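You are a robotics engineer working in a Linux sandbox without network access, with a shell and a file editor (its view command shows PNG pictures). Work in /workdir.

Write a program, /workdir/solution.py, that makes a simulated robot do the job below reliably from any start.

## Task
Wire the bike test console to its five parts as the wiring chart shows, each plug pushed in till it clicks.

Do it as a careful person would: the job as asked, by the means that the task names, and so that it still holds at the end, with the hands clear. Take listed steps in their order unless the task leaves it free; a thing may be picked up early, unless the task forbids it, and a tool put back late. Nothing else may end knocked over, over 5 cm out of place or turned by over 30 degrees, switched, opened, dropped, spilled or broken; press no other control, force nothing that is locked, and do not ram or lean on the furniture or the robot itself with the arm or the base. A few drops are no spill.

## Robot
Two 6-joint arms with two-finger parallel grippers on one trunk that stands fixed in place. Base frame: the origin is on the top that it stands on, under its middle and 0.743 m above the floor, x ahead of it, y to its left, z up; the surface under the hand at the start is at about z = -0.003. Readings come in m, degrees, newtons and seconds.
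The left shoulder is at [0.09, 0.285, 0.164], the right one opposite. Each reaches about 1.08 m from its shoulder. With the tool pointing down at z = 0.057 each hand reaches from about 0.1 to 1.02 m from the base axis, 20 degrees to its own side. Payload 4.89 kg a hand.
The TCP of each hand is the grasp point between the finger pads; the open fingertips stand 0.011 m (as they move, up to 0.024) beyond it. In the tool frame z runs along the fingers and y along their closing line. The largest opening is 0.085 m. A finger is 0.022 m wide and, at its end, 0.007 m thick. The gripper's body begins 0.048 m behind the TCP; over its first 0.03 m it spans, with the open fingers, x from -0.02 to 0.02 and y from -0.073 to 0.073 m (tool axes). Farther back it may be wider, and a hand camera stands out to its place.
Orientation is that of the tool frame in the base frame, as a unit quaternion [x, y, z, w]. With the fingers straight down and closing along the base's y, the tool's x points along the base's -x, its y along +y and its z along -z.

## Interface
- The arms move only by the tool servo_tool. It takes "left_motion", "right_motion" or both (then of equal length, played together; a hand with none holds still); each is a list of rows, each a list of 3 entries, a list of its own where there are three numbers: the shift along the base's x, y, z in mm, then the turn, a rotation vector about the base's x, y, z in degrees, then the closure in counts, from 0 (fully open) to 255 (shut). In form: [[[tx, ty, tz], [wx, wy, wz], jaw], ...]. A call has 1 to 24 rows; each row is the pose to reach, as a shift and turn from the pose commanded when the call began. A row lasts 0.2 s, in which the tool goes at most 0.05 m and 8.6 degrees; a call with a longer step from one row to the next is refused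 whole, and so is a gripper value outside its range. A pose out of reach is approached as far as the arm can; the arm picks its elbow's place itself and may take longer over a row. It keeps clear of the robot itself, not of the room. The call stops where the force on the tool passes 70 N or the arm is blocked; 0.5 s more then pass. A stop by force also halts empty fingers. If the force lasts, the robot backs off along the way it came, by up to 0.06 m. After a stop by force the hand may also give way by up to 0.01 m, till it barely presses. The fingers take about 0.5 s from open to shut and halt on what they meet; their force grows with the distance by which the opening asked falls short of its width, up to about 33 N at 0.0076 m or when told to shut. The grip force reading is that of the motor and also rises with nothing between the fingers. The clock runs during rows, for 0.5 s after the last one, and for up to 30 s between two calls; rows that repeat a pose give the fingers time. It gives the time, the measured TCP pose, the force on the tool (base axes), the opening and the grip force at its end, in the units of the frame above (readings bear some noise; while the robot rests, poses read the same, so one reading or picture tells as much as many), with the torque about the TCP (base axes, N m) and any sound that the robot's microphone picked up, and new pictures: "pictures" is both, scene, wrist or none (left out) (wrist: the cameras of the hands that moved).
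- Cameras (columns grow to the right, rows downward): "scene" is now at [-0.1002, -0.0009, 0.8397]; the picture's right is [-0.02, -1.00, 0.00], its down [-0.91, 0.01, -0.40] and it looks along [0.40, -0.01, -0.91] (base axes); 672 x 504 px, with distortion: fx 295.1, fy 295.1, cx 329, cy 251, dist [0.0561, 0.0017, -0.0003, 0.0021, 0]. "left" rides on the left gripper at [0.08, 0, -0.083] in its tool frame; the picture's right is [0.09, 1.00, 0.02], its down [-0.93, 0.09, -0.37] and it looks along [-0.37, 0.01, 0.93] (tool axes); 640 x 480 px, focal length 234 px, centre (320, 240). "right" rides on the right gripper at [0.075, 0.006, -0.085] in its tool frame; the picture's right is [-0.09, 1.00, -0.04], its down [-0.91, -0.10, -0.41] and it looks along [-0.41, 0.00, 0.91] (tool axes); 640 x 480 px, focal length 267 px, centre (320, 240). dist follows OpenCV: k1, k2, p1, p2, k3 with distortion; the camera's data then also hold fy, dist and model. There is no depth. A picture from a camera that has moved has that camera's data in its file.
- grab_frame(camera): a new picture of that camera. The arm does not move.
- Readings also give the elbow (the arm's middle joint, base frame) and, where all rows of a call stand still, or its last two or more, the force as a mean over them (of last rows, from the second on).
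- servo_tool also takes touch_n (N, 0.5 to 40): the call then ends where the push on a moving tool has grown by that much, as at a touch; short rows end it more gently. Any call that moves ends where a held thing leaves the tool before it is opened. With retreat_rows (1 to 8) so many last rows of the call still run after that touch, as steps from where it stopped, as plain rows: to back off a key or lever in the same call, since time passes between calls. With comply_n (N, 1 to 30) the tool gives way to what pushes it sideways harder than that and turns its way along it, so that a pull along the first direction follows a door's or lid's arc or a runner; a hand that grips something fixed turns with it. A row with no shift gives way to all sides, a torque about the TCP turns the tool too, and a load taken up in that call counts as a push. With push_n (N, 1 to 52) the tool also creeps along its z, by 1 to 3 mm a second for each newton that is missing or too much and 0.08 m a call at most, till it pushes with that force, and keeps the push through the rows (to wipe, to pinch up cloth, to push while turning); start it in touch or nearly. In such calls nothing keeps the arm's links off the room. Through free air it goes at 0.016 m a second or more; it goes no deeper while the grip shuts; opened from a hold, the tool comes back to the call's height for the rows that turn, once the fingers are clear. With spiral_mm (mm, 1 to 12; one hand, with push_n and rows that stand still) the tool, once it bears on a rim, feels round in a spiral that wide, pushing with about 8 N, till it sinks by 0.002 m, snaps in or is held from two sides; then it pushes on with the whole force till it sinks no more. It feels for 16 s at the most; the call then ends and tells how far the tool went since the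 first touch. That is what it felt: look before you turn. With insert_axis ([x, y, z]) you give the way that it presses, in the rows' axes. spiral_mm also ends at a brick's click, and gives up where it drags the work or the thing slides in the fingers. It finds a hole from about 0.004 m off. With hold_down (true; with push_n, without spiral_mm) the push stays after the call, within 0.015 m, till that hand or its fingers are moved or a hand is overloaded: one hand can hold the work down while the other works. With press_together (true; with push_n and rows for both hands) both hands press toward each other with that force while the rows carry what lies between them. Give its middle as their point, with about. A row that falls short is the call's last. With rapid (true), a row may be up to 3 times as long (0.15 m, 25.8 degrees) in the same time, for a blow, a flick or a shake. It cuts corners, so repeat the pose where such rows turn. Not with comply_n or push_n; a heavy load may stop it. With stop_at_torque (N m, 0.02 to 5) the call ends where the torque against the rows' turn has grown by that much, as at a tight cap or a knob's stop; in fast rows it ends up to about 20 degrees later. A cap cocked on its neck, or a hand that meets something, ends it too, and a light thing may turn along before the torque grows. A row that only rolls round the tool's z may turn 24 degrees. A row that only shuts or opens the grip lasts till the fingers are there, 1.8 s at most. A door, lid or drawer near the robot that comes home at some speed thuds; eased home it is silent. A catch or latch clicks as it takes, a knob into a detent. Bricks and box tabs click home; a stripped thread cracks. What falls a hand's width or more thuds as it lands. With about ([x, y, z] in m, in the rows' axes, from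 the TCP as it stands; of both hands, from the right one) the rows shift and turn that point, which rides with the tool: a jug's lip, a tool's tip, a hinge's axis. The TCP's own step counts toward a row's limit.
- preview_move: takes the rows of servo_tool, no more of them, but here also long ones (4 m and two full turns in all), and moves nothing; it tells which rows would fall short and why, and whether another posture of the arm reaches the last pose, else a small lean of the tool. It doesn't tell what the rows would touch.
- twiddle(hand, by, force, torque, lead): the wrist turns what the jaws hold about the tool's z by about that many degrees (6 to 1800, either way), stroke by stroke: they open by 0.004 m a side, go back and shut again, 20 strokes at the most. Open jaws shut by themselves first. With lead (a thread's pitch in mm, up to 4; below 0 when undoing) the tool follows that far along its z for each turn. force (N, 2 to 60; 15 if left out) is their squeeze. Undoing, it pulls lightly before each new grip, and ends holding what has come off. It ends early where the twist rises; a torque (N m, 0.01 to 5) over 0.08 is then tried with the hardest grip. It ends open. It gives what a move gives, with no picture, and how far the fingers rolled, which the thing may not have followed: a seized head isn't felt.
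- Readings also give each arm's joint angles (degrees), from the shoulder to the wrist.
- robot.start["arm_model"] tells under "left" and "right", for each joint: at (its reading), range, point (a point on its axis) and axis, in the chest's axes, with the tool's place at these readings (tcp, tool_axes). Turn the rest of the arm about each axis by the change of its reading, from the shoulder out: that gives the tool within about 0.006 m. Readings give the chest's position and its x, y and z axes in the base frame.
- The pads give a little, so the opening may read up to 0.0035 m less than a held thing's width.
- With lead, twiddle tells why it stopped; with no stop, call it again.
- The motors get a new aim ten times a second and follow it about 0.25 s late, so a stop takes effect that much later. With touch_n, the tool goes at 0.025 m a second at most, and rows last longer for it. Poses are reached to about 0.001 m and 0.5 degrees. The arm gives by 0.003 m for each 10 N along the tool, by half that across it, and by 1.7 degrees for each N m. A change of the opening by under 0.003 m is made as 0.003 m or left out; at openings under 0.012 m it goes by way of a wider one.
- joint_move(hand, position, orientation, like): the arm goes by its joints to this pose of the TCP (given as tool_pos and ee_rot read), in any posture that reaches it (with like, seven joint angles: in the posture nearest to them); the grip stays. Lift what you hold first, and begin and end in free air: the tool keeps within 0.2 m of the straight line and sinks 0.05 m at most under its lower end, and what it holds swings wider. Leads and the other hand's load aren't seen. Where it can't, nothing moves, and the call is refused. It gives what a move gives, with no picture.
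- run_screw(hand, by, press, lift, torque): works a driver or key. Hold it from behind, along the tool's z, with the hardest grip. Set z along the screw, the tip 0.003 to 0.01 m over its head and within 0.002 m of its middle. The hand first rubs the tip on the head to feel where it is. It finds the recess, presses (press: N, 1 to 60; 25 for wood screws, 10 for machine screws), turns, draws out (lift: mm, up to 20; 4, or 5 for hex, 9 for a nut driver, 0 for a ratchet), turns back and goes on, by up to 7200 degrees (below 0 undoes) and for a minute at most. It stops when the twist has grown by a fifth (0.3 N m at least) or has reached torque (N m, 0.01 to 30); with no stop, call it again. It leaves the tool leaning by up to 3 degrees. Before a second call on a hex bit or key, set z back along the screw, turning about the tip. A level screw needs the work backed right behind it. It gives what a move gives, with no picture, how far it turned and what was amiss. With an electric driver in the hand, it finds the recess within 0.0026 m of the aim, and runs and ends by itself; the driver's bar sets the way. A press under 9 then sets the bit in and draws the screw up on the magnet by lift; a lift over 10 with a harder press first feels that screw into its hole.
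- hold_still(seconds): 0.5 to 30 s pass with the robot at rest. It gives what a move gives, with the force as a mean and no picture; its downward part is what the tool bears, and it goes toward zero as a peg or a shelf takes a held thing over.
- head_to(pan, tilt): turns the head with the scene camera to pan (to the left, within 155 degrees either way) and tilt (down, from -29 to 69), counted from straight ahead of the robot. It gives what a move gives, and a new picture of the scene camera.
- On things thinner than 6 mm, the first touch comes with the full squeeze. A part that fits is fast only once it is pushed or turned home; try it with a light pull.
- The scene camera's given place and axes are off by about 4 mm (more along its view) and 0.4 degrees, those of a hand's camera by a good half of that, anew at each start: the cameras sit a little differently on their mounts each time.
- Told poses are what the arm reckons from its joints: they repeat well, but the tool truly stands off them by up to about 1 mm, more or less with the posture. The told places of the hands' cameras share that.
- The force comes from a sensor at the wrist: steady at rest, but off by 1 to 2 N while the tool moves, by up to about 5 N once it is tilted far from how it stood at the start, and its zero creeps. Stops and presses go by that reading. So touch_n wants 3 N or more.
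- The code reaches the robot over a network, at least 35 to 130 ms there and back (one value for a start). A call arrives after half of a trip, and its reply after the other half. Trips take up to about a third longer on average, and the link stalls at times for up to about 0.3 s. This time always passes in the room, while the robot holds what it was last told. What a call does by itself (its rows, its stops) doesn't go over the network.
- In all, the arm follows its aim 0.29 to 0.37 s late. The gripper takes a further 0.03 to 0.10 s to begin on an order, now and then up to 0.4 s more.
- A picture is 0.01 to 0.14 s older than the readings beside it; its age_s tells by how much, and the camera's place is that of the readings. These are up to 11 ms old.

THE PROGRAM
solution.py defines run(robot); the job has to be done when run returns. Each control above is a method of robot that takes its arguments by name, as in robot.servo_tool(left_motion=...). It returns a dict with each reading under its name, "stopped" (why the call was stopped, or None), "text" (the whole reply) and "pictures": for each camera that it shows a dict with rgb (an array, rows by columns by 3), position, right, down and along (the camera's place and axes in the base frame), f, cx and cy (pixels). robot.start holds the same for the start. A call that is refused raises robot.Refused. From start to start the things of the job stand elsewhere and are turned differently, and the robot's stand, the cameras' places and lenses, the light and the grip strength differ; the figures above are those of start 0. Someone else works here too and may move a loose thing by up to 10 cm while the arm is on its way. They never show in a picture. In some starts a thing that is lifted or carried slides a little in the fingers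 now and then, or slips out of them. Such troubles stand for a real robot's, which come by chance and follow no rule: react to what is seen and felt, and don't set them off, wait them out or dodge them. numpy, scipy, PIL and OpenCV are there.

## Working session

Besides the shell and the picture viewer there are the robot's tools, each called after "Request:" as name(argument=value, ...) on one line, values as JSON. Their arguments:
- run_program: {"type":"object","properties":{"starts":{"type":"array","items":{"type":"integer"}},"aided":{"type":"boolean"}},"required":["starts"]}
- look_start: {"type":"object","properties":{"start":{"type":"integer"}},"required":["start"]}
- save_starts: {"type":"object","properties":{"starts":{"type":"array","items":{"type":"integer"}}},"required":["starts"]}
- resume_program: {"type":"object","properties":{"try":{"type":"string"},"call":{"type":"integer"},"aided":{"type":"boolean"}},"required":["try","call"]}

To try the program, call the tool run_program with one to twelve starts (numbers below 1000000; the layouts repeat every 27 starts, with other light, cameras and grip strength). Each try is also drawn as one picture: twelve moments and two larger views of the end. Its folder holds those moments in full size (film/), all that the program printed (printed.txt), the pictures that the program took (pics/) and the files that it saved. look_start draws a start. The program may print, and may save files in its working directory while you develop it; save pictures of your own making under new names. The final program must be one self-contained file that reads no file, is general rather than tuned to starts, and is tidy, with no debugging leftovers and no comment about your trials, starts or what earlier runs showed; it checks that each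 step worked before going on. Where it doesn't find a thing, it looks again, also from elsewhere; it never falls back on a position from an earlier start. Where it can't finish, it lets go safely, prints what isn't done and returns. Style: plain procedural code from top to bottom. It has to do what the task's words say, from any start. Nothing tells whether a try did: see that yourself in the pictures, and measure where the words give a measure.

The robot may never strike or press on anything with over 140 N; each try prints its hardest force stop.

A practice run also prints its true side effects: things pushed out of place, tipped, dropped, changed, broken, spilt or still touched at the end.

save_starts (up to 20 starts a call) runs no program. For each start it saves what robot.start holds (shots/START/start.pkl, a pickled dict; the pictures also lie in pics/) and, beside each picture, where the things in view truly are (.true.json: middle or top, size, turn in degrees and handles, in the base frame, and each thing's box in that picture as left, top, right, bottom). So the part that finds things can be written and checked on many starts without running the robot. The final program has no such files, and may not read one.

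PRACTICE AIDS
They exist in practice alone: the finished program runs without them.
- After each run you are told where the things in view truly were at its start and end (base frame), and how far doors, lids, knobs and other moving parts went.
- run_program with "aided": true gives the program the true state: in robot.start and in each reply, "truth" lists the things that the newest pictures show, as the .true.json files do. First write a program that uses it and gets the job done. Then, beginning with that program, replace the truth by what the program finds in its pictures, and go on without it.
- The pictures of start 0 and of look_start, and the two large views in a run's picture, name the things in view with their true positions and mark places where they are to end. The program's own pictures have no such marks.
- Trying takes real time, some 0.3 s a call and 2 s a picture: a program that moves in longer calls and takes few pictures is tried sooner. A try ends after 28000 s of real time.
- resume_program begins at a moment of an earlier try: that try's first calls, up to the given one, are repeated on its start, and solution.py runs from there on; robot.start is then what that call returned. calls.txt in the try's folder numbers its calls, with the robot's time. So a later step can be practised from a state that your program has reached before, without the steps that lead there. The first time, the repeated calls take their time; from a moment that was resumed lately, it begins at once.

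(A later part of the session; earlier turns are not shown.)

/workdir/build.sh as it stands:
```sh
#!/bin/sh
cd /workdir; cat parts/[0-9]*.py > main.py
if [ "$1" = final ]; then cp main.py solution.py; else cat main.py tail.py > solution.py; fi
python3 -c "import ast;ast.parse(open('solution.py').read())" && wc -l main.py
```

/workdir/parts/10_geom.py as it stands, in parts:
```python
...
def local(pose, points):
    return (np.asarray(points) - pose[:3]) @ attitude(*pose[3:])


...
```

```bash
    """The hand's pose at which the held plug is fully in a socket."""
    held, yaw = job["held"], job["rail"][3]
    nose = plug_size(job, held["colour"], "nose")
    tip = held["middle"] + attitude(0, -held["lean"]) @ placed(held["slip"], [BODY * job["scale"] / 2 + nose, 0, 0])
    bottom = job["sockets"][held["hand"]][socket] + nose * heading(yaw)[0]
    return pose_with(tip, bottom, yaw, held["lean"] - held["slip"][4], roll)


def push(job, hand, home, nose, out):
    """Pushes the held plug home from so far out, giving way sideways. Tells whether it clicked, missed or stuck."""
    axes, unloaded = attitude(home[3]), force(job, hand)
    aim, clicked = nudged(home, ahead=2.5 * MM - out), False
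    for _ in range(16):
        move(job, hand, [aim], pace=2.5 * MM, pressing=True)
        load = (force(job, hand) - unloaded) @ axes
        short = (home[:3] - measured(job, hand)[:3]) @ axes[:, 0]
        if clicked and (-load[0] > 22 or (-load[0] > 12 and short < MM)):
            break
        clicked = clicked or heard(job, "snap|click")
        if not clicked and short > nose - 2.2 * MM and -load[0] > 11:
            return "missed"
        if -load[0] > 50 or job["reply"]["stopped"]:
            break
        aim = nudged(aim, 2.5 * MM, *np.clip(load[1:] / 5, -1, 1) * MM)
    move(job, hand, [np.r_[measured(job, hand)[:3], home[3:]]], pace=5 * MM, pressing=True)
    return "clicked" if clicked else "stuck"


def insert(job, hand, home, nose):
    """Pushes the held plug into the socket, feeling round for it if need be. Tells whether it clicked."""
    for left, up in ((0, 0), (0, 1.8), (0, -1.8), (1.8, 0), (-1.8, 0), (0, 3.6), (0, -3.6)):
        trial = nudged(home, 0, left * MM, up * MM)
        before = nudged(trial, ahead=-nose - 4 * MM)
        move(job, hand, [before], pace=8 * MM)
        outcome = push(job, hand, trial, nose, nose)
        if outcome == "clicked":
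            return True
        move(job, hand, [before], pace=5 * MM)
        if outcome == "stuck" or finger_gap(job, hand) < 8 * MM:
            break
    move(job, hand, [nudged(home, ahead=-nose - 16 * MM)], pace=5 * MM)
    return False


def deliver(job, hand, step, roll):
    """Carries the held plug to its socket and pushes it home, or else lays it down. Tells whether it clicked."""
    held, socket = job["held"], step["socket"]
    nose = plug_size(job, held["colour"], "nose")
    before = nudged(home_pose(job, socket, roll), ahead=-nose - 16 * MM)
    way = plugging_way(job, hand, job["aim"][hand], before, step)
    if way and move(job, hand, way + [before], look=True, **GENTLY) and still_held(job, hand):
        home = home_pose(job, socket, roll)
        if clear_of_rig(job, [home], held["width"], 0) and insert(job, hand, home, nose):
            job["seated"][socket] = roll
            let_go(job, hand, held["width"] + 9 * MM)
            return True
    put_down(job, hand)
    return False


def look_at_seats(job, sockets):
    """A hand near some sockets, and the plugs that it sees in them."""
    left = job["places"][sockets].mean()
    hand = max(job["sockets"], key=lambda hand: SIDE[hand] * job["places"][sockets[0] % 5 + 5])
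    view = look_from(job, hand, on_rail(job, -0.1, left, 0), (0.13, 0.16, 0.19, 0.23), -15 * DEG)
    return hand, [seated_plug(job, hand, view, socket) for socket in sockets]


def grip_seated(job, hand, plug, socket):
    """Grips a plug that is in a socket. Tells whether it is held."""
    roll = job["seated"].pop(socket)
    hold = dict(body_hold(job, hand, plug), gap=plug_size(job, plug["colour"], "width") + 9 * MM)
    hold["tips"] -= (hold["gap"] / 2 + PAD_THICK) * abs(np.sin(roll))
    leans = [lean for lean in np.array([8, 15, 22]) * DEG
             if clear_of_rig(job, [grip_pose(job, hand, hold, lean, roll)], hold["gap"])]
    gripped = bool(leans) and pick_up(job, hand, plug, hold, leans[0], roll)
    job["seated"][socket] = roll
    return gripped


def check_seats(job):
    """Looks whether the plugs are still in their sockets, and pushes home those that stand out."""
    job["popped"], job["loose"] = False, []
    for group in (range(5), (5, 6), (7, 8, 9)):
        sockets = [socket for socket in group if socket in job["seated"]]
        if not sockets:
            continue
        hand, plugs = look_at_seats(job, sockets)
        for socket, plug in zip(sockets, plugs):
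            if plug is None:
                del job["seated"][socket]
            elif plug["out"] > 1.8 * MM:
                job["loose"].append(socket)
                if grip_seated(job, hand, plug, socket):
                    home = nudged(job["aim"][hand], ahead=plug["out"])
                    push(job, hand, home, plug_size(job, plug["colour"], "nose"), plug["out"])
                    let_go(job, hand, job["held"]["gap"])
        park(job, hand)


def redo_lead(job, colour):
    """Unplugs the one seated end of a lead whose other end can't be had, and draws the lead out by it."""
    socket = next(socket for socket in job["seated"] if job["colours"][socket] == colour)
    hand, (plug,) = look_at_seats(job, [socket])
    if plug is None:
        del job["seated"][socket]
    elif sight_socket(job, hand, socket % 5 + 5) and grip_seated(job, hand, plug, socket):
        move(job, hand, [nudged(job["aim"][hand], ahead=-30 * MM)], pace=2.5 * MM)
        if holds_on(job, hand, job["held"]["width"]):
            del job["seated"][socket]
            deliver(job, hand, {"socket": socket % 5 + 5, "draw": True}, 0.0)
        else:
            let_go(job, hand, job["held"]["gap"])
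    park(job, hand)


E
cat > parts/70_run.py <<'E'
# ---------------------------------------------------------------- the order of the work

def open_sockets(job, colour):
    """The sockets that a lead has yet to be plugged into, from left to right."""
    sockets = [i for i in range(10) if job["colours"][i] == colour and i not in job["seated"]]
    return sorted(sockets, key=lambda i: -job["places"][i])


def opposed(job, first, second):
    """Whether two leads go to opposite ends of the rail. Such leads are too short to be hooked into each other."""
    return np.prod([job["places"][job["colours"].index(colour) + 5] for colour in (first, second)]) < 0


def setbacks(job, colour, place):
    return sum(past == colour and distance(there, place) < 0.02 for past, there in job["setbacks"])


def overview(job):
    """The head camera's map of the table, with where each lead lies and where its loose plugs seem to be."""
    view = make_view(job["robot"].grab_frame(camera="scene")["pictures"]["scene"])
    ground = table_map(job, view, on_rail(job, -0.17, 0, HEIGHT / 2)[:3], (0.25, 0.68), 2 * MM)
    ground["spots"] = {colour: plug_spots(ground, colour, job["scale"]) for colour in KINDS if open_sockets(job, colour)}
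    ground["leads"] = {}
    for colour, cover in ground["cover"].items():
        labels, _ = ndimage.label(cover > 0.3, np.ones((3, 3)))
        ground["leads"][colour] = (np.bincount(labels.ravel()) > 40)[labels] & (labels > 0)
    return ground


def lead_curve(first, second):
    """Roughly how a cord lies between two ends (behind, left): as half an ellipse toward the robot."""
    second = first + (second - first) * min(1, 0.9 * CORD / (distance(first, second) + MM))
    depth = np.sqrt(max(0.05 ** 2, 2 * (CORD / np.pi) ** 2 - distance(first, second) ** 2 / 4))
    turns = np.linspace(0, np.pi, 40)[:, None]
    return (first + second) / 2 + (first - second) / 2 * np.cos(turns) - [depth, 0] * np.sin(turns)


def rate_step(job, loose, colour, pose, socket):
    """A step that takes a loose plug to a socket, with the trouble that it would meet and make."""
    ground, sockets = job["overview"], open_sockets(job, colour)
    begun = [job["colours"][i] for i in job["seated"]]
    reach = ndimage.binary_dilation(ground["leads"][colour], iterations=3)
    rivals = [other for other, lead in ground["leads"].items() if opposed(job, colour, other) and (reach & lead).any()]
    fingers = placed(pose, [[x * MM, y * MM, 0] for x in range(-14, 9, 3) for y in range(-16, 17, 2)])
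    cost = 0.7 * any(on_map(ground, lead * 1.0, fingers).max() > 0.5
                     for other, lead in ground["leads"].items() if other != colour)
    cost += 8 * any(len(open_sockets(job, other)) == 1 and colour not in begun[begun.index(other):] for other in rivals)
    ends = np.array([[-0.04, job["places"][i]] for i in (socket, (socket + 5) % 10)])
    curves, draw = [], False
    if len(sockets) == 1 or any(open_sockets(job, other) for other in rivals):
        curves.append((lead_curve(*ends), True))
    if len(sockets) == 2:
        left = local(job["rail"], pose[:3])[1]
        mates = [local(job["rail"], there[:3])[:2] for other, there in loose if other == colour and there is not pose]
        mate = mates[0] if mates else ends[1]
        twisted = not mates or socket != sockets[int(left < mate[1])] or (ends[0, 1] - mate[1]) * (left - mate[1]) < 0
        draw = twisted or any(other in begun for other in rivals)
        cost += 2 * twisted + draw * (0.5 if socket >= 5 else 30) + 3 * (not mates)
        curves.append((lead_curve(ends[0], np.array([-0.13, ends[1, 1]]) if draw else mate - [0.024, 0]), False))
    for other, there in loose:
        point, burdens = local(job["rail"], there[:3])[:2], [0]
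        for curve, final in curves if other != colour else ():
            near = np.linalg.norm(curve - point, axis=1).min()
            curve = curve[curve[:, 1].argsort()]
            inside = point[0] > np.interp(point[1], curve[:, 1], curve[:, 0], left=1, right=1)
            hooked = final * opposed(job, colour, other) * (10 if other in begun else 1.5)
            burdens.append(np.clip(2 - near / 0.02, 0, 1) * (1.5 if final else 0.8) + inside * (0.4 * final + hooked))
        cost += max(burdens)
    return {"cost": cost, "colour": colour, "pose": pose, "socket": socket, "draw": draw}


def next_step(job):
    """Looks over the table and picks the plug to do next; where one isn't seen, a place to look for it."""
    job["overview"] = overview(job)
    spots = job["overview"]["spots"]
    loose = [(colour, pose) for colour in spots for _, pose in spots[colour][:len(open_sockets(job, colour))]]
    steps = [rate_step(job, loose, colour, pose, socket) for colour, pose in loose for socket in open_sockets(job, colour)]
    for colour in spots:
        sockets = open_sockets(job, colour)
        places = [(13 - score, pose) for score, pose in spots[colour][len(sockets):]]
        places += [(15, on_rail(job, behind, left, HEIGHT / 2)) for behind in (-0.07, -0.19) for left in (0, 0.3, -0.3)]
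        steps += [{"cost": cost, "colour": colour, "pose": pose, "socket": max(sockets), "draw": len(sockets) == 2}
                  for cost, pose in places]
    return min(steps, key=lambda step: step["cost"] + setbacks(job, step["colour"], step["pose"]) ** 2)


def pick_hand(job, step):
    """The hand that can take a plug to its socket, else one that can at least shift it."""
    middle = (step["pose"][1] + on_rail(job, 0, job["places"][step["socket"]], 0)[1]) / 2
    hands = sorted(job["sockets"], key=lambda hand: -SIDE[hand] * middle,
                   reverse=setbacks(job, step["colour"], step["pose"]) % 3 == 2)
    holds = {hand: body_hold(job, hand, step) for hand in hands}
    for hand in hands:
        if plugging_plan(job, hand, step, holds[hand], step):
            return hand
    return next((hand for hand in hands if in_reach(job, hand, [grip_pose(job, hand, holds[hand], 0)])), hands[0])


def work_on(job, hand, step):
    """Plugs in the plug of a step, or lays it free if it can't be taken as it lies. Tells whether it is in."""
    colour, place = step["colour"], step["pose"]
    if not sight_socket(job, hand, step["socket"]):
        return False
    for _ in range(3):
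        ground = look_down(job, hand, place)
        plugs = [plug for plug in ground["plugs"] if plug["colour"] == colour]
        if not plugs:
            return False
        plug = min(plugs, key=lambda plug: distance(plug["pose"], place) - 0.03 * plug["share"])
        if distance(plug["pose"], place) < 0.04:
            break
        place = plug["pose"]
    look_aside(job, hand, ground, plug)
    hold = plugging_hold(job, hand, ground, plug)
    flat = dict(plug, pose=plug["pose"] * [1, 1, 1, 1, 0, 0])
    plan = plugging_plan(job, hand, plug if hold else flat, hold or body_hold(job, hand, flat), step)
    tries = setbacks(job, colour, place)
    if hold and plan and tries % 3 != 2:
        return pick_up(job, hand, plug, hold, plan["lean"]) and deliver(job, hand, step, plan["roll"])
    goal = None if plan else on_rail(job, -0.11, job["places"][step["socket"]] / 2, 0)[:3]
    shift_plug(job, hand, ground, plug, goal, tries)
    return False


def wire_up(job):
    for hand in HANDS:
        park(job, hand)
    if not find_rig(job):
        return
    for hand in HANDS:
        prepare(job, hand)
    for _ in range(50 if job["sockets"] else 0):
        if len(job["seated"]) < 10:
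            step = next_step(job)
            hand, colour = pick_hand(job, step), step["colour"]
            plugged = work_on(job, hand, step)
            park(job, hand)
            job["setbacks"].append((colour, step["pose"]))
            stalled = len(open_sockets(job, colour)) == 1 and [past for past, _ in job["setbacks"]].count(colour) >= 5
            if stalled and not plugged:
                redo_lead(job, colour)
            if stalled or plugged:
                job["setbacks"] = [setback for setback in job["setbacks"] if setback[0] != colour]
        if job["popped"] or len(job["seated"]) == 10:
            check_seats(job)
            job["checks"] += len(job["seated"]) == 10
            if len(job["seated"]) == 10 and (not job["loose"] or job["checks"] >= 3):
                return


def run(robot):
    job = {"robot": robot, "reply": robot.start, "gap": dict.fromkeys(HANDS, WIDE), "mount": {}, "surveys": {},
           "sockets": {}, "sighted": {}, "table": {}, "places": SOCKET_PLACES.copy(), "colours": None, "seated": {},
           "loose": [], "setbacks": [], "pinched": [], "held": None, "popped": False, "checks": 0}
    job["aim"] = {hand: measured(job, hand) for hand in HANDS}
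    try:
        wire_up(job)
    except robot.Refused as refusal:
        print("The robot refused a move:", refusal)
        if job["held"]:
            put_down(job, job["held"]["hand"])
        for hand in HANDS:
            let_go(job, hand, max(job["gap"][hand], 25 * MM))
    if job["colours"] is None:
        print("Not done: the rail and its chart were not found, so nothing is wired.")
        return
    missing = [socket for socket in range(10) if socket not in job["seated"] or socket in job["loose"]]
    for socket in missing:
        print(f"Not done: the {job['colours'][socket]} lead is not home in {'its part' if socket >= 5 else 'the console'}.")
    if not missing:
        print("All ten plugs clicked and are seen in their sockets.")
E
python3 - <<'E'
s=open('/workdir/tail.py').read()
a=s.index('def _held'); b=s.index('_run = run')
s=s[:a]+'''def _held(r, job, hand, *a):
    pose = measured(job, hand); s = ""; held = job["held"]
    S = job["sockets"][hand]; i = np.linalg.norm(S - pose[:3], axis=1).argmin()
    h = hole_in(hand_view(job, hand), S[i], job["rail"][3], SOCKET_KINDS[i], 3 * MM)
    if h is not None: s = f"hole {((h - S[i]) @ attitude(job['rail'][3]) / MM)[1:]}"
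    p = np.r_[placed(pose, held["middle"]), pose[3], pose[4] - held["lean"], pose[5]]
    _say("    held", r, _sp(held["seat"])[[0, 2, 4]], "->", _sp(_J["ih"][0])[[0, 2, 4]], round(_J["ih"][1], 2), "SLIP" * bool(held["slip"].any()), _terr(job, held["colour"], p), s)
def _ip(job, p): return np.round(_rl(job, p)[[0, 1, 3]]).astype(int).tolist()
def _zpr(job, h, p): return np.r_[(p[2] - job["table"][h]) / MM, p[4:] / DEG]
_wrap("fit_plug", lambda r, *a, **k: _J.update(share=r[1]))
_wrap("in_hand", lambda r, *a, **k: _J.update(ih=r))
_wrap("rail_in", lambda r, *a: _say("rail", _sp(r[0]), round(float(r[1]), 2)))
_wrap("chart_in", lambda r, *a: r is None and _say("chart", r))
_wrap("mount_error", lambda r, *a: _say("mount", _sp(r[0]), round(r[1], 2)))
_wrap("fit_sockets", lambda r, job, h: _say("sockets", h, r, _sp(job["rail"])[:4], round(job.get("scale", 0), 3), job["sighted"].get(h)))
_wrap("pick_hand", lambda r, job, s: _say("NEXT", s["colour"], _ip(job, s["pose"]), "->", s["socket"], r, "DRAW" * bool(s["draw"]), round(float(s["cost"]), 1)))
_wrap("look_down", lambda r, job, h, p: _say("  look", [(q["colour"][0], *_ip(job, q["pose"]), round(float(q["share"]), 2)) for q in r["plugs"] if distance(q["pose"], p) < 0.05]))
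_wrap("plugging_hold", lambda r, job, h, g, plug: r is None and _say("  no room", _zpr(job, h, plug["pose"])))
_wrap("hover", lambda r, job, h, plug, hold, grip: _say("    hover", None if r is None else _zpr(job, h, r), np.round(_J["share"], 2).tolist(), _terr(job, plug["colour"], r)))
_wrap("take", lambda r, job, h, hold, grip: _say("    take", r, "lean", round(grip[4] / DEG), "step", hold["step"], "w/gap/tips", np.array([hold["width"], hold["gap"], hold["tips"]]) / MM, "read", round(finger_gap(job, h) / MM, 1)))
_wrap("pick_up", lambda r, job, *a: r or _say("    pick_up failed", _J.get("ih") and (_sp(_J["ih"][0]), _J["ih"][1])))
_wrap("still_held", _held)
_wrap("push", _push)
_wrap("shift_plug", lambda r, job, h, g, plug, goal, tries: _say("  SHIFT", r, "goal" * (goal is not None), "to", _ip(job, job["aim"][h])))
_wrap("tip_over", lambda r, *a: _say("  TIP", r))
_wrap("redo_lead", lambda r, job, c: _say("REDO", c))
_wrap("deliver", lambda r, *a: _say("  PLUG", r))
_wrap("look_at_seats", lambda r, job, ss: _say("seats", r[0], {s: p and round(float(p["out"]) / MM, 1) for s, p in zip(ss, r[1])}))
'''+s[b:]
open('/workdir/tail.py','w').write(s)
E
./build.sh
cat > t18.py <<'E'
import pickle,time
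exec(open('main.py').read())
ims=[]
COL={'red':(0,0,255),'blue':(255,80,0),'yellow':(0,255,255),'green':(0,200,0),'white':(255,255,255)}
for s,job,log in pickle.load(open('view/jobs7.pkl','rb')):
    job.update(places=SOCKET_PLACES.copy(),seated={},setbacks=[],pinched=[])
    class R:
        def grab_frame(s,**k): return log[0][2]
    job['robot']=R(); t0=time.time(); st=next_step(job); g=job['overview']
    loose=[(c,p) for c in g['spots'] for _,p in g['spots'][c][:2]]
    S=sorted([rate_step(job,loose,c,p,k) for c,p in loose for k in open_sockets(job,c)],key=lambda x:x['cost'])
    print(s,round(time.time()-t0,1),[f"{x['colour'][0]}{local(job['rail'],x['pose'][:3])[1]*1000:.0f}>{x['socket']}{'D'*bool(x['draw'])}:{x['cost']:.1f}" for x in S[:7]])
    im=np.zeros(g['seen'].shape+(3,),np.uint8)+60*g['seen'][...,None].astype(np.uint8)
    for c,m in g['leads'].items(): im[m]=COL[c]
    ims.append(im[20:220,70:-70][::-1,::-1])
cv2.imwrite('view/a.png',np.vstack([np.hstack(ims[i:i+3]) for i in (0,3)]))
E
python3 t18.py
```

```text
1299 main.py
0 0.3 ['r264>0:0.0', 'r362>5:0.0', 'w-112>4:0.0', 'w-140>9:0.8', 'y-288>2:0.9', 'g96>8:3.0', 'y-352>7D:3.3']
1 0.3 ['y-294>2:1.3', 'w-64>9:1.5', 'y-294>7D:3.0', 'y-328>7D:3.0', 'w-28>9D:4.0', 'g92>8:4.5', 'b56>6:4.5']
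4 0.3 ['y-286>2:0.0', 'w-204>4:0.0', 'w-278>9:1.6', 'w-204>9D:2.5', 'b62>1:2.5', 'b110>6:2.5', 'g174>8:3.0']
5 0.3 ['b-26>1:0.0', 'w-156>4:0.0', 'w-198>9:0.9', 'y-276>2:1.4', 'b64>6:1.6', 'g176>8:2.9', 'w-156>9D:3.0']
8 0.4 ['y-236>2:1.1', 'b66>6:1.9', 'b50>1:1.9', 'w-124>4:2.3', 'w-148>9:2.3', 'y-236>7D:3.3', 'y-274>7D:3.3']
10 0.3 ['r318>5:0.0', 'r318>0:0.5', 'y-304>2:1.1', 'w-138>9:1.4', 'w-32>4:1.4', 'g122>8:3.0', 'r318>5D:3.1']
```

View /workdir/view/a.png

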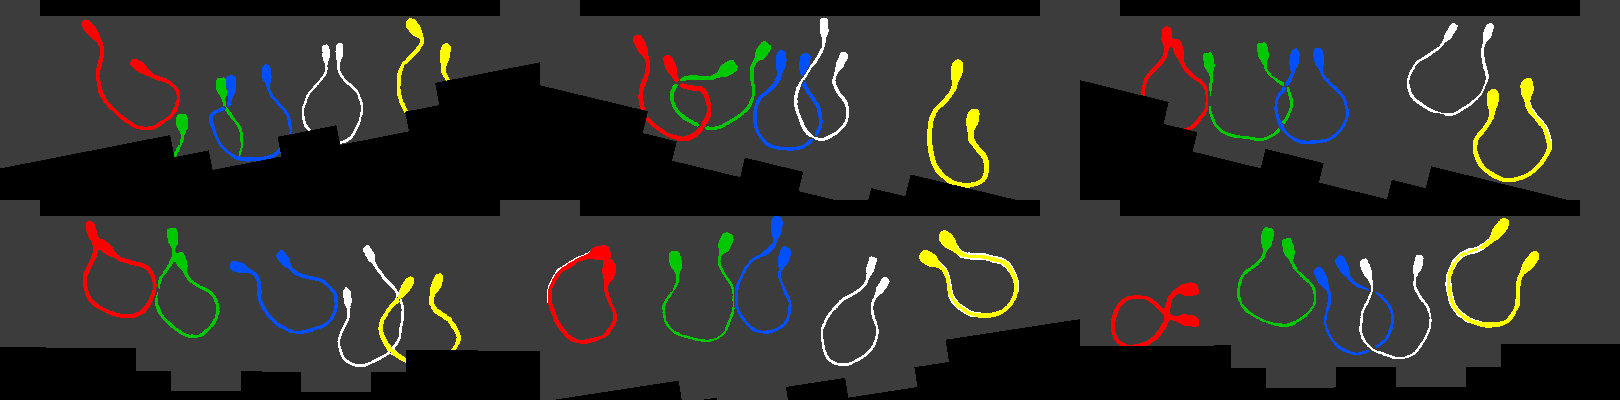

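```bash
cd /workdir && cat > ed.py <<'E'
def sub(f,a,b,n=1):
    import glob
    f=glob.glob(f'/workdir/parts/{f}*.py')[0] if str(f).isdigit() else f
    s=open(f).read(); assert a in s,(f,a); open(f,'w').write(s.replace(a,b) if n==0 else s.replace(a,b,n))
E
python3 - <<'E'
from ed import sub
sub(70,'''        labels, _ = ndimage.label(cover > 0.3, np.ones((3, 3)))
''','''        rims = ndimage.binary_dilation(ground["cover"]["red"] + ground["cover"]["yellow"] > 0.3, iterations=2)
        labels, _ = ndimage.label((cover > 0.3) & ~(rims & (colour == "white")), np.ones((3, 3)))
''')
sub(70,'''        left = local(job["rail"], pose[:3])[1]
''','')
sub(70,'''        twisted = not mates or socket != sockets[int(left < mate[1])] or (ends[0, 1] - mate[1]) * (left - mate[1]) < 0
''','''        middle = local(job["rail"], np.vstack([ground["points"][reach], pose[:3]]).mean(0))[:2]
        side = np.linalg.det([mate - middle, local(job["rail"], pose[:3])[:2] - middle])
        twisted = not mates or socket != sockets[int(side < 0)] or (ends[0, 1] - mate[1]) * side < 0
''')
E
./build.sh; python3 t18.py
```

```text
1301 main.py
0 0.3 ['r264>0:0.0', 'r362>5:0.0', 'w-112>4:0.0', 'w-140>9:0.8', 'y-288>2:0.9', 'g96>8:3.0', 'y-352>7D:3.3']
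1 0.4 ['y-294>2:1.3', 'w-64>9:1.5', 'y-294>7D:3.0', 'y-328>7D:3.0', 'w-28>9D:4.0', 'g92>8:4.5', 'b56>6:4.5']
4 0.3 ['y-286>2:0.0', 'w-204>4:0.0', 'w-278>9:1.6', 'w-204>9D:2.5', 'b62>1:2.5', 'b110>6:2.5', 'g174>8:3.0']
5 0.3 ['b-26>1:0.0', 'w-198>4:0.0', 'w-156>9:0.8', 'y-276>2:1.4', 'b64>6:1.6', 'g176>8:2.9', 'w-198>9D:3.0']
8 0.4 ['w-124>4:0.0', 'w-148>9:0.0', 'y-236>2:1.1', 'r398>0:1.6', 'b66>6:1.9', 'b50>1:1.9', 'w-124>9D:2.6']
10 0.4 ['r318>5:0.0', 'r318>0:0.5', 'y-304>2:1.1', 'w-138>9:1.4', 'w-32>4:1.4', 'g122>8:3.0', 'r318>5D:3.1']
```

Request:
run_program(starts=[1,4], aided=true)

```text
start 1: the program ran to its end; ended at 1917 s after 1165 calls; force stops 0; side effects: none; picture: runs/012_start1/film.png
truly, at the start (base frame, m): red lead middle [0.206, 0.23, -0.002]; red plug middle [0.311, 0.326, 0.001], turned -50.0 degrees; red plug middle [0.286, 0.258, 0.001], turned -54.0 degrees; blue lead middle [0.24, 0.002, -0.004]; blue plug middle [0.35, 0.042, 0.001], turned -82.0 degrees; blue plug middle [0.357, -0.005, 0.001], turned -83.0 degrees; yellow lead middle [0.26, -0.338, -0.004]; yellow plug middle [0.415, -0.303, 0.001], turned -81.0 degrees; yellow plug middle [0.328, -0.357, 0.001], turned -83.0 degrees; green lead middle [0.237, 0.153, -0.002]; green plug middle [0.307, 0.134, 0.001], turned -136.0 degrees; green plug middle [0.36, 0.079, 0.001], turned -113.0 degrees; white lead middle [0.288, -0.054, -0.001]; white plug middle [0.432, -0.025, 0.001], turned -75.0 degrees; white plug middle [0.374, -0.077, 0.001], turned -101.0 degrees; wiring chart middle [0.656, 0.044, 0.195], turned -77.0 degrees
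truly, at the end (base frame, m): red lead middle [0.305, 0.176, 0.009]; red plug middle [0.374, 0.322, 0.035], turned -76.0 degrees; red plug middle [0.431, 0.083, 0.035], turned -77.0 degrees; blue lead middle [0.312, 0.091, 0.012]; blue plug middle [0.402, 0.206, 0.035], turned -76.0 degrees; blue plug middle [0.441, 0.043, 0.035], turned -77.0 degrees; yellow lead middle [0.36, -0.104, 0.01]; yellow plug middle [0.451, 0.002, 0.035], turned -76.0 degrees; yellow plug middle [0.495, -0.183, 0.035], turned -78.0 degrees; green lead middle [0.384, -0.173, 0.013]; green plug middle [0.461, -0.04, 0.035], turned -75.0 degrees; green plug middle [0.516, -0.27, 0.035], turned -78.0 degrees; white lead middle [0.412, -0.247, 0.011]; white plug middle [0.469, -0.081, 0.035], turned -74.0 degrees; white plug middle [0.537, -0.363, 0.035], turned -78.0 degrees
Not done: the red lead is not home in the console.
Not done: the white lead is not home in the console.
Not done: the yellow lead is not home in its part.

start 4: the program ran to its end; ended at 1835 s after 1238 calls; force stops 0; side effects: none; picture: runs/012_start4/film.png
truly, at the start (base frame, m): red lead middle [0.207, 0.259, 0.001]; red plug middle [0.323, 0.302, 0.005], turned -80.0 degrees; red plug middle [0.304, 0.276, 0.005], turned -61.0 degrees; blue lead middle [0.243, -0.015, 0.003]; blue plug middle [0.343, 0.044, 0.005], turned -84.0 degrees; blue plug middle [0.357, 0.0, 0.005], turned -64.0 degrees; yellow lead middle [0.272, -0.427, 0.001]; yellow plug middle [0.361, -0.36, 0.005], turned -75.0 degrees; yellow plug middle [0.399, -0.421, 0.005], turned -72.0 degrees; green lead middle [0.217, 0.103, 0.004]; green plug middle [0.294, 0.21, 0.005], turned -66.0 degrees; green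 plug middle [0.34, 0.11, 0.005], turned -67.0 degrees; white lead middle [0.366, -0.267, 0.001]; white plug middle [0.469, -0.248, 0.005], turned -108.0 degrees; white plug middle [0.486, -0.32, 0.005], turned -94.0 degrees; wiring chart middle [0.649, -0.014, 0.192], turned -76.0 degrees
truly, at the end (base frame, m): red lead middle [0.294, 0.135, 0.017]; red plug middle [0.365, 0.282, 0.038], turned -76.0 degrees; red plug middle [0.425, 0.041, 0.039], turned -77.0 degrees; blue lead middle [0.308, 0.045, 0.014]; blue plug middle [0.394, 0.165, 0.039], turned -76.0 degrees; blue plug middle [0.434, 0.001, 0.039], turned -76.0 degrees; yellow lead middle [0.359, -0.156, 0.015]; yellow plug middle [0.444, -0.039, 0.039], turned -76.0 degrees; yellow plug middle [0.488, -0.223, 0.039], turned -77.0 degrees; green lead middle [0.39, -0.209, 0.028]; green plug middle [0.509, -0.31, 0.039], turned -77.0 degrees; green plug middle [0.453, -0.078, 0.039], turned 104.0 degrees; white lead middle [0.403, -0.284, 0.022]; white plug middle [0.53, -0.403, 0.04], turned -77.0 degrees; white plug middle [0.461, -0.118, 0.038], turned -75.0 degrees
Not done: the yellow lead is not home in its part.
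Not done: the white lead is not home in its part.
```

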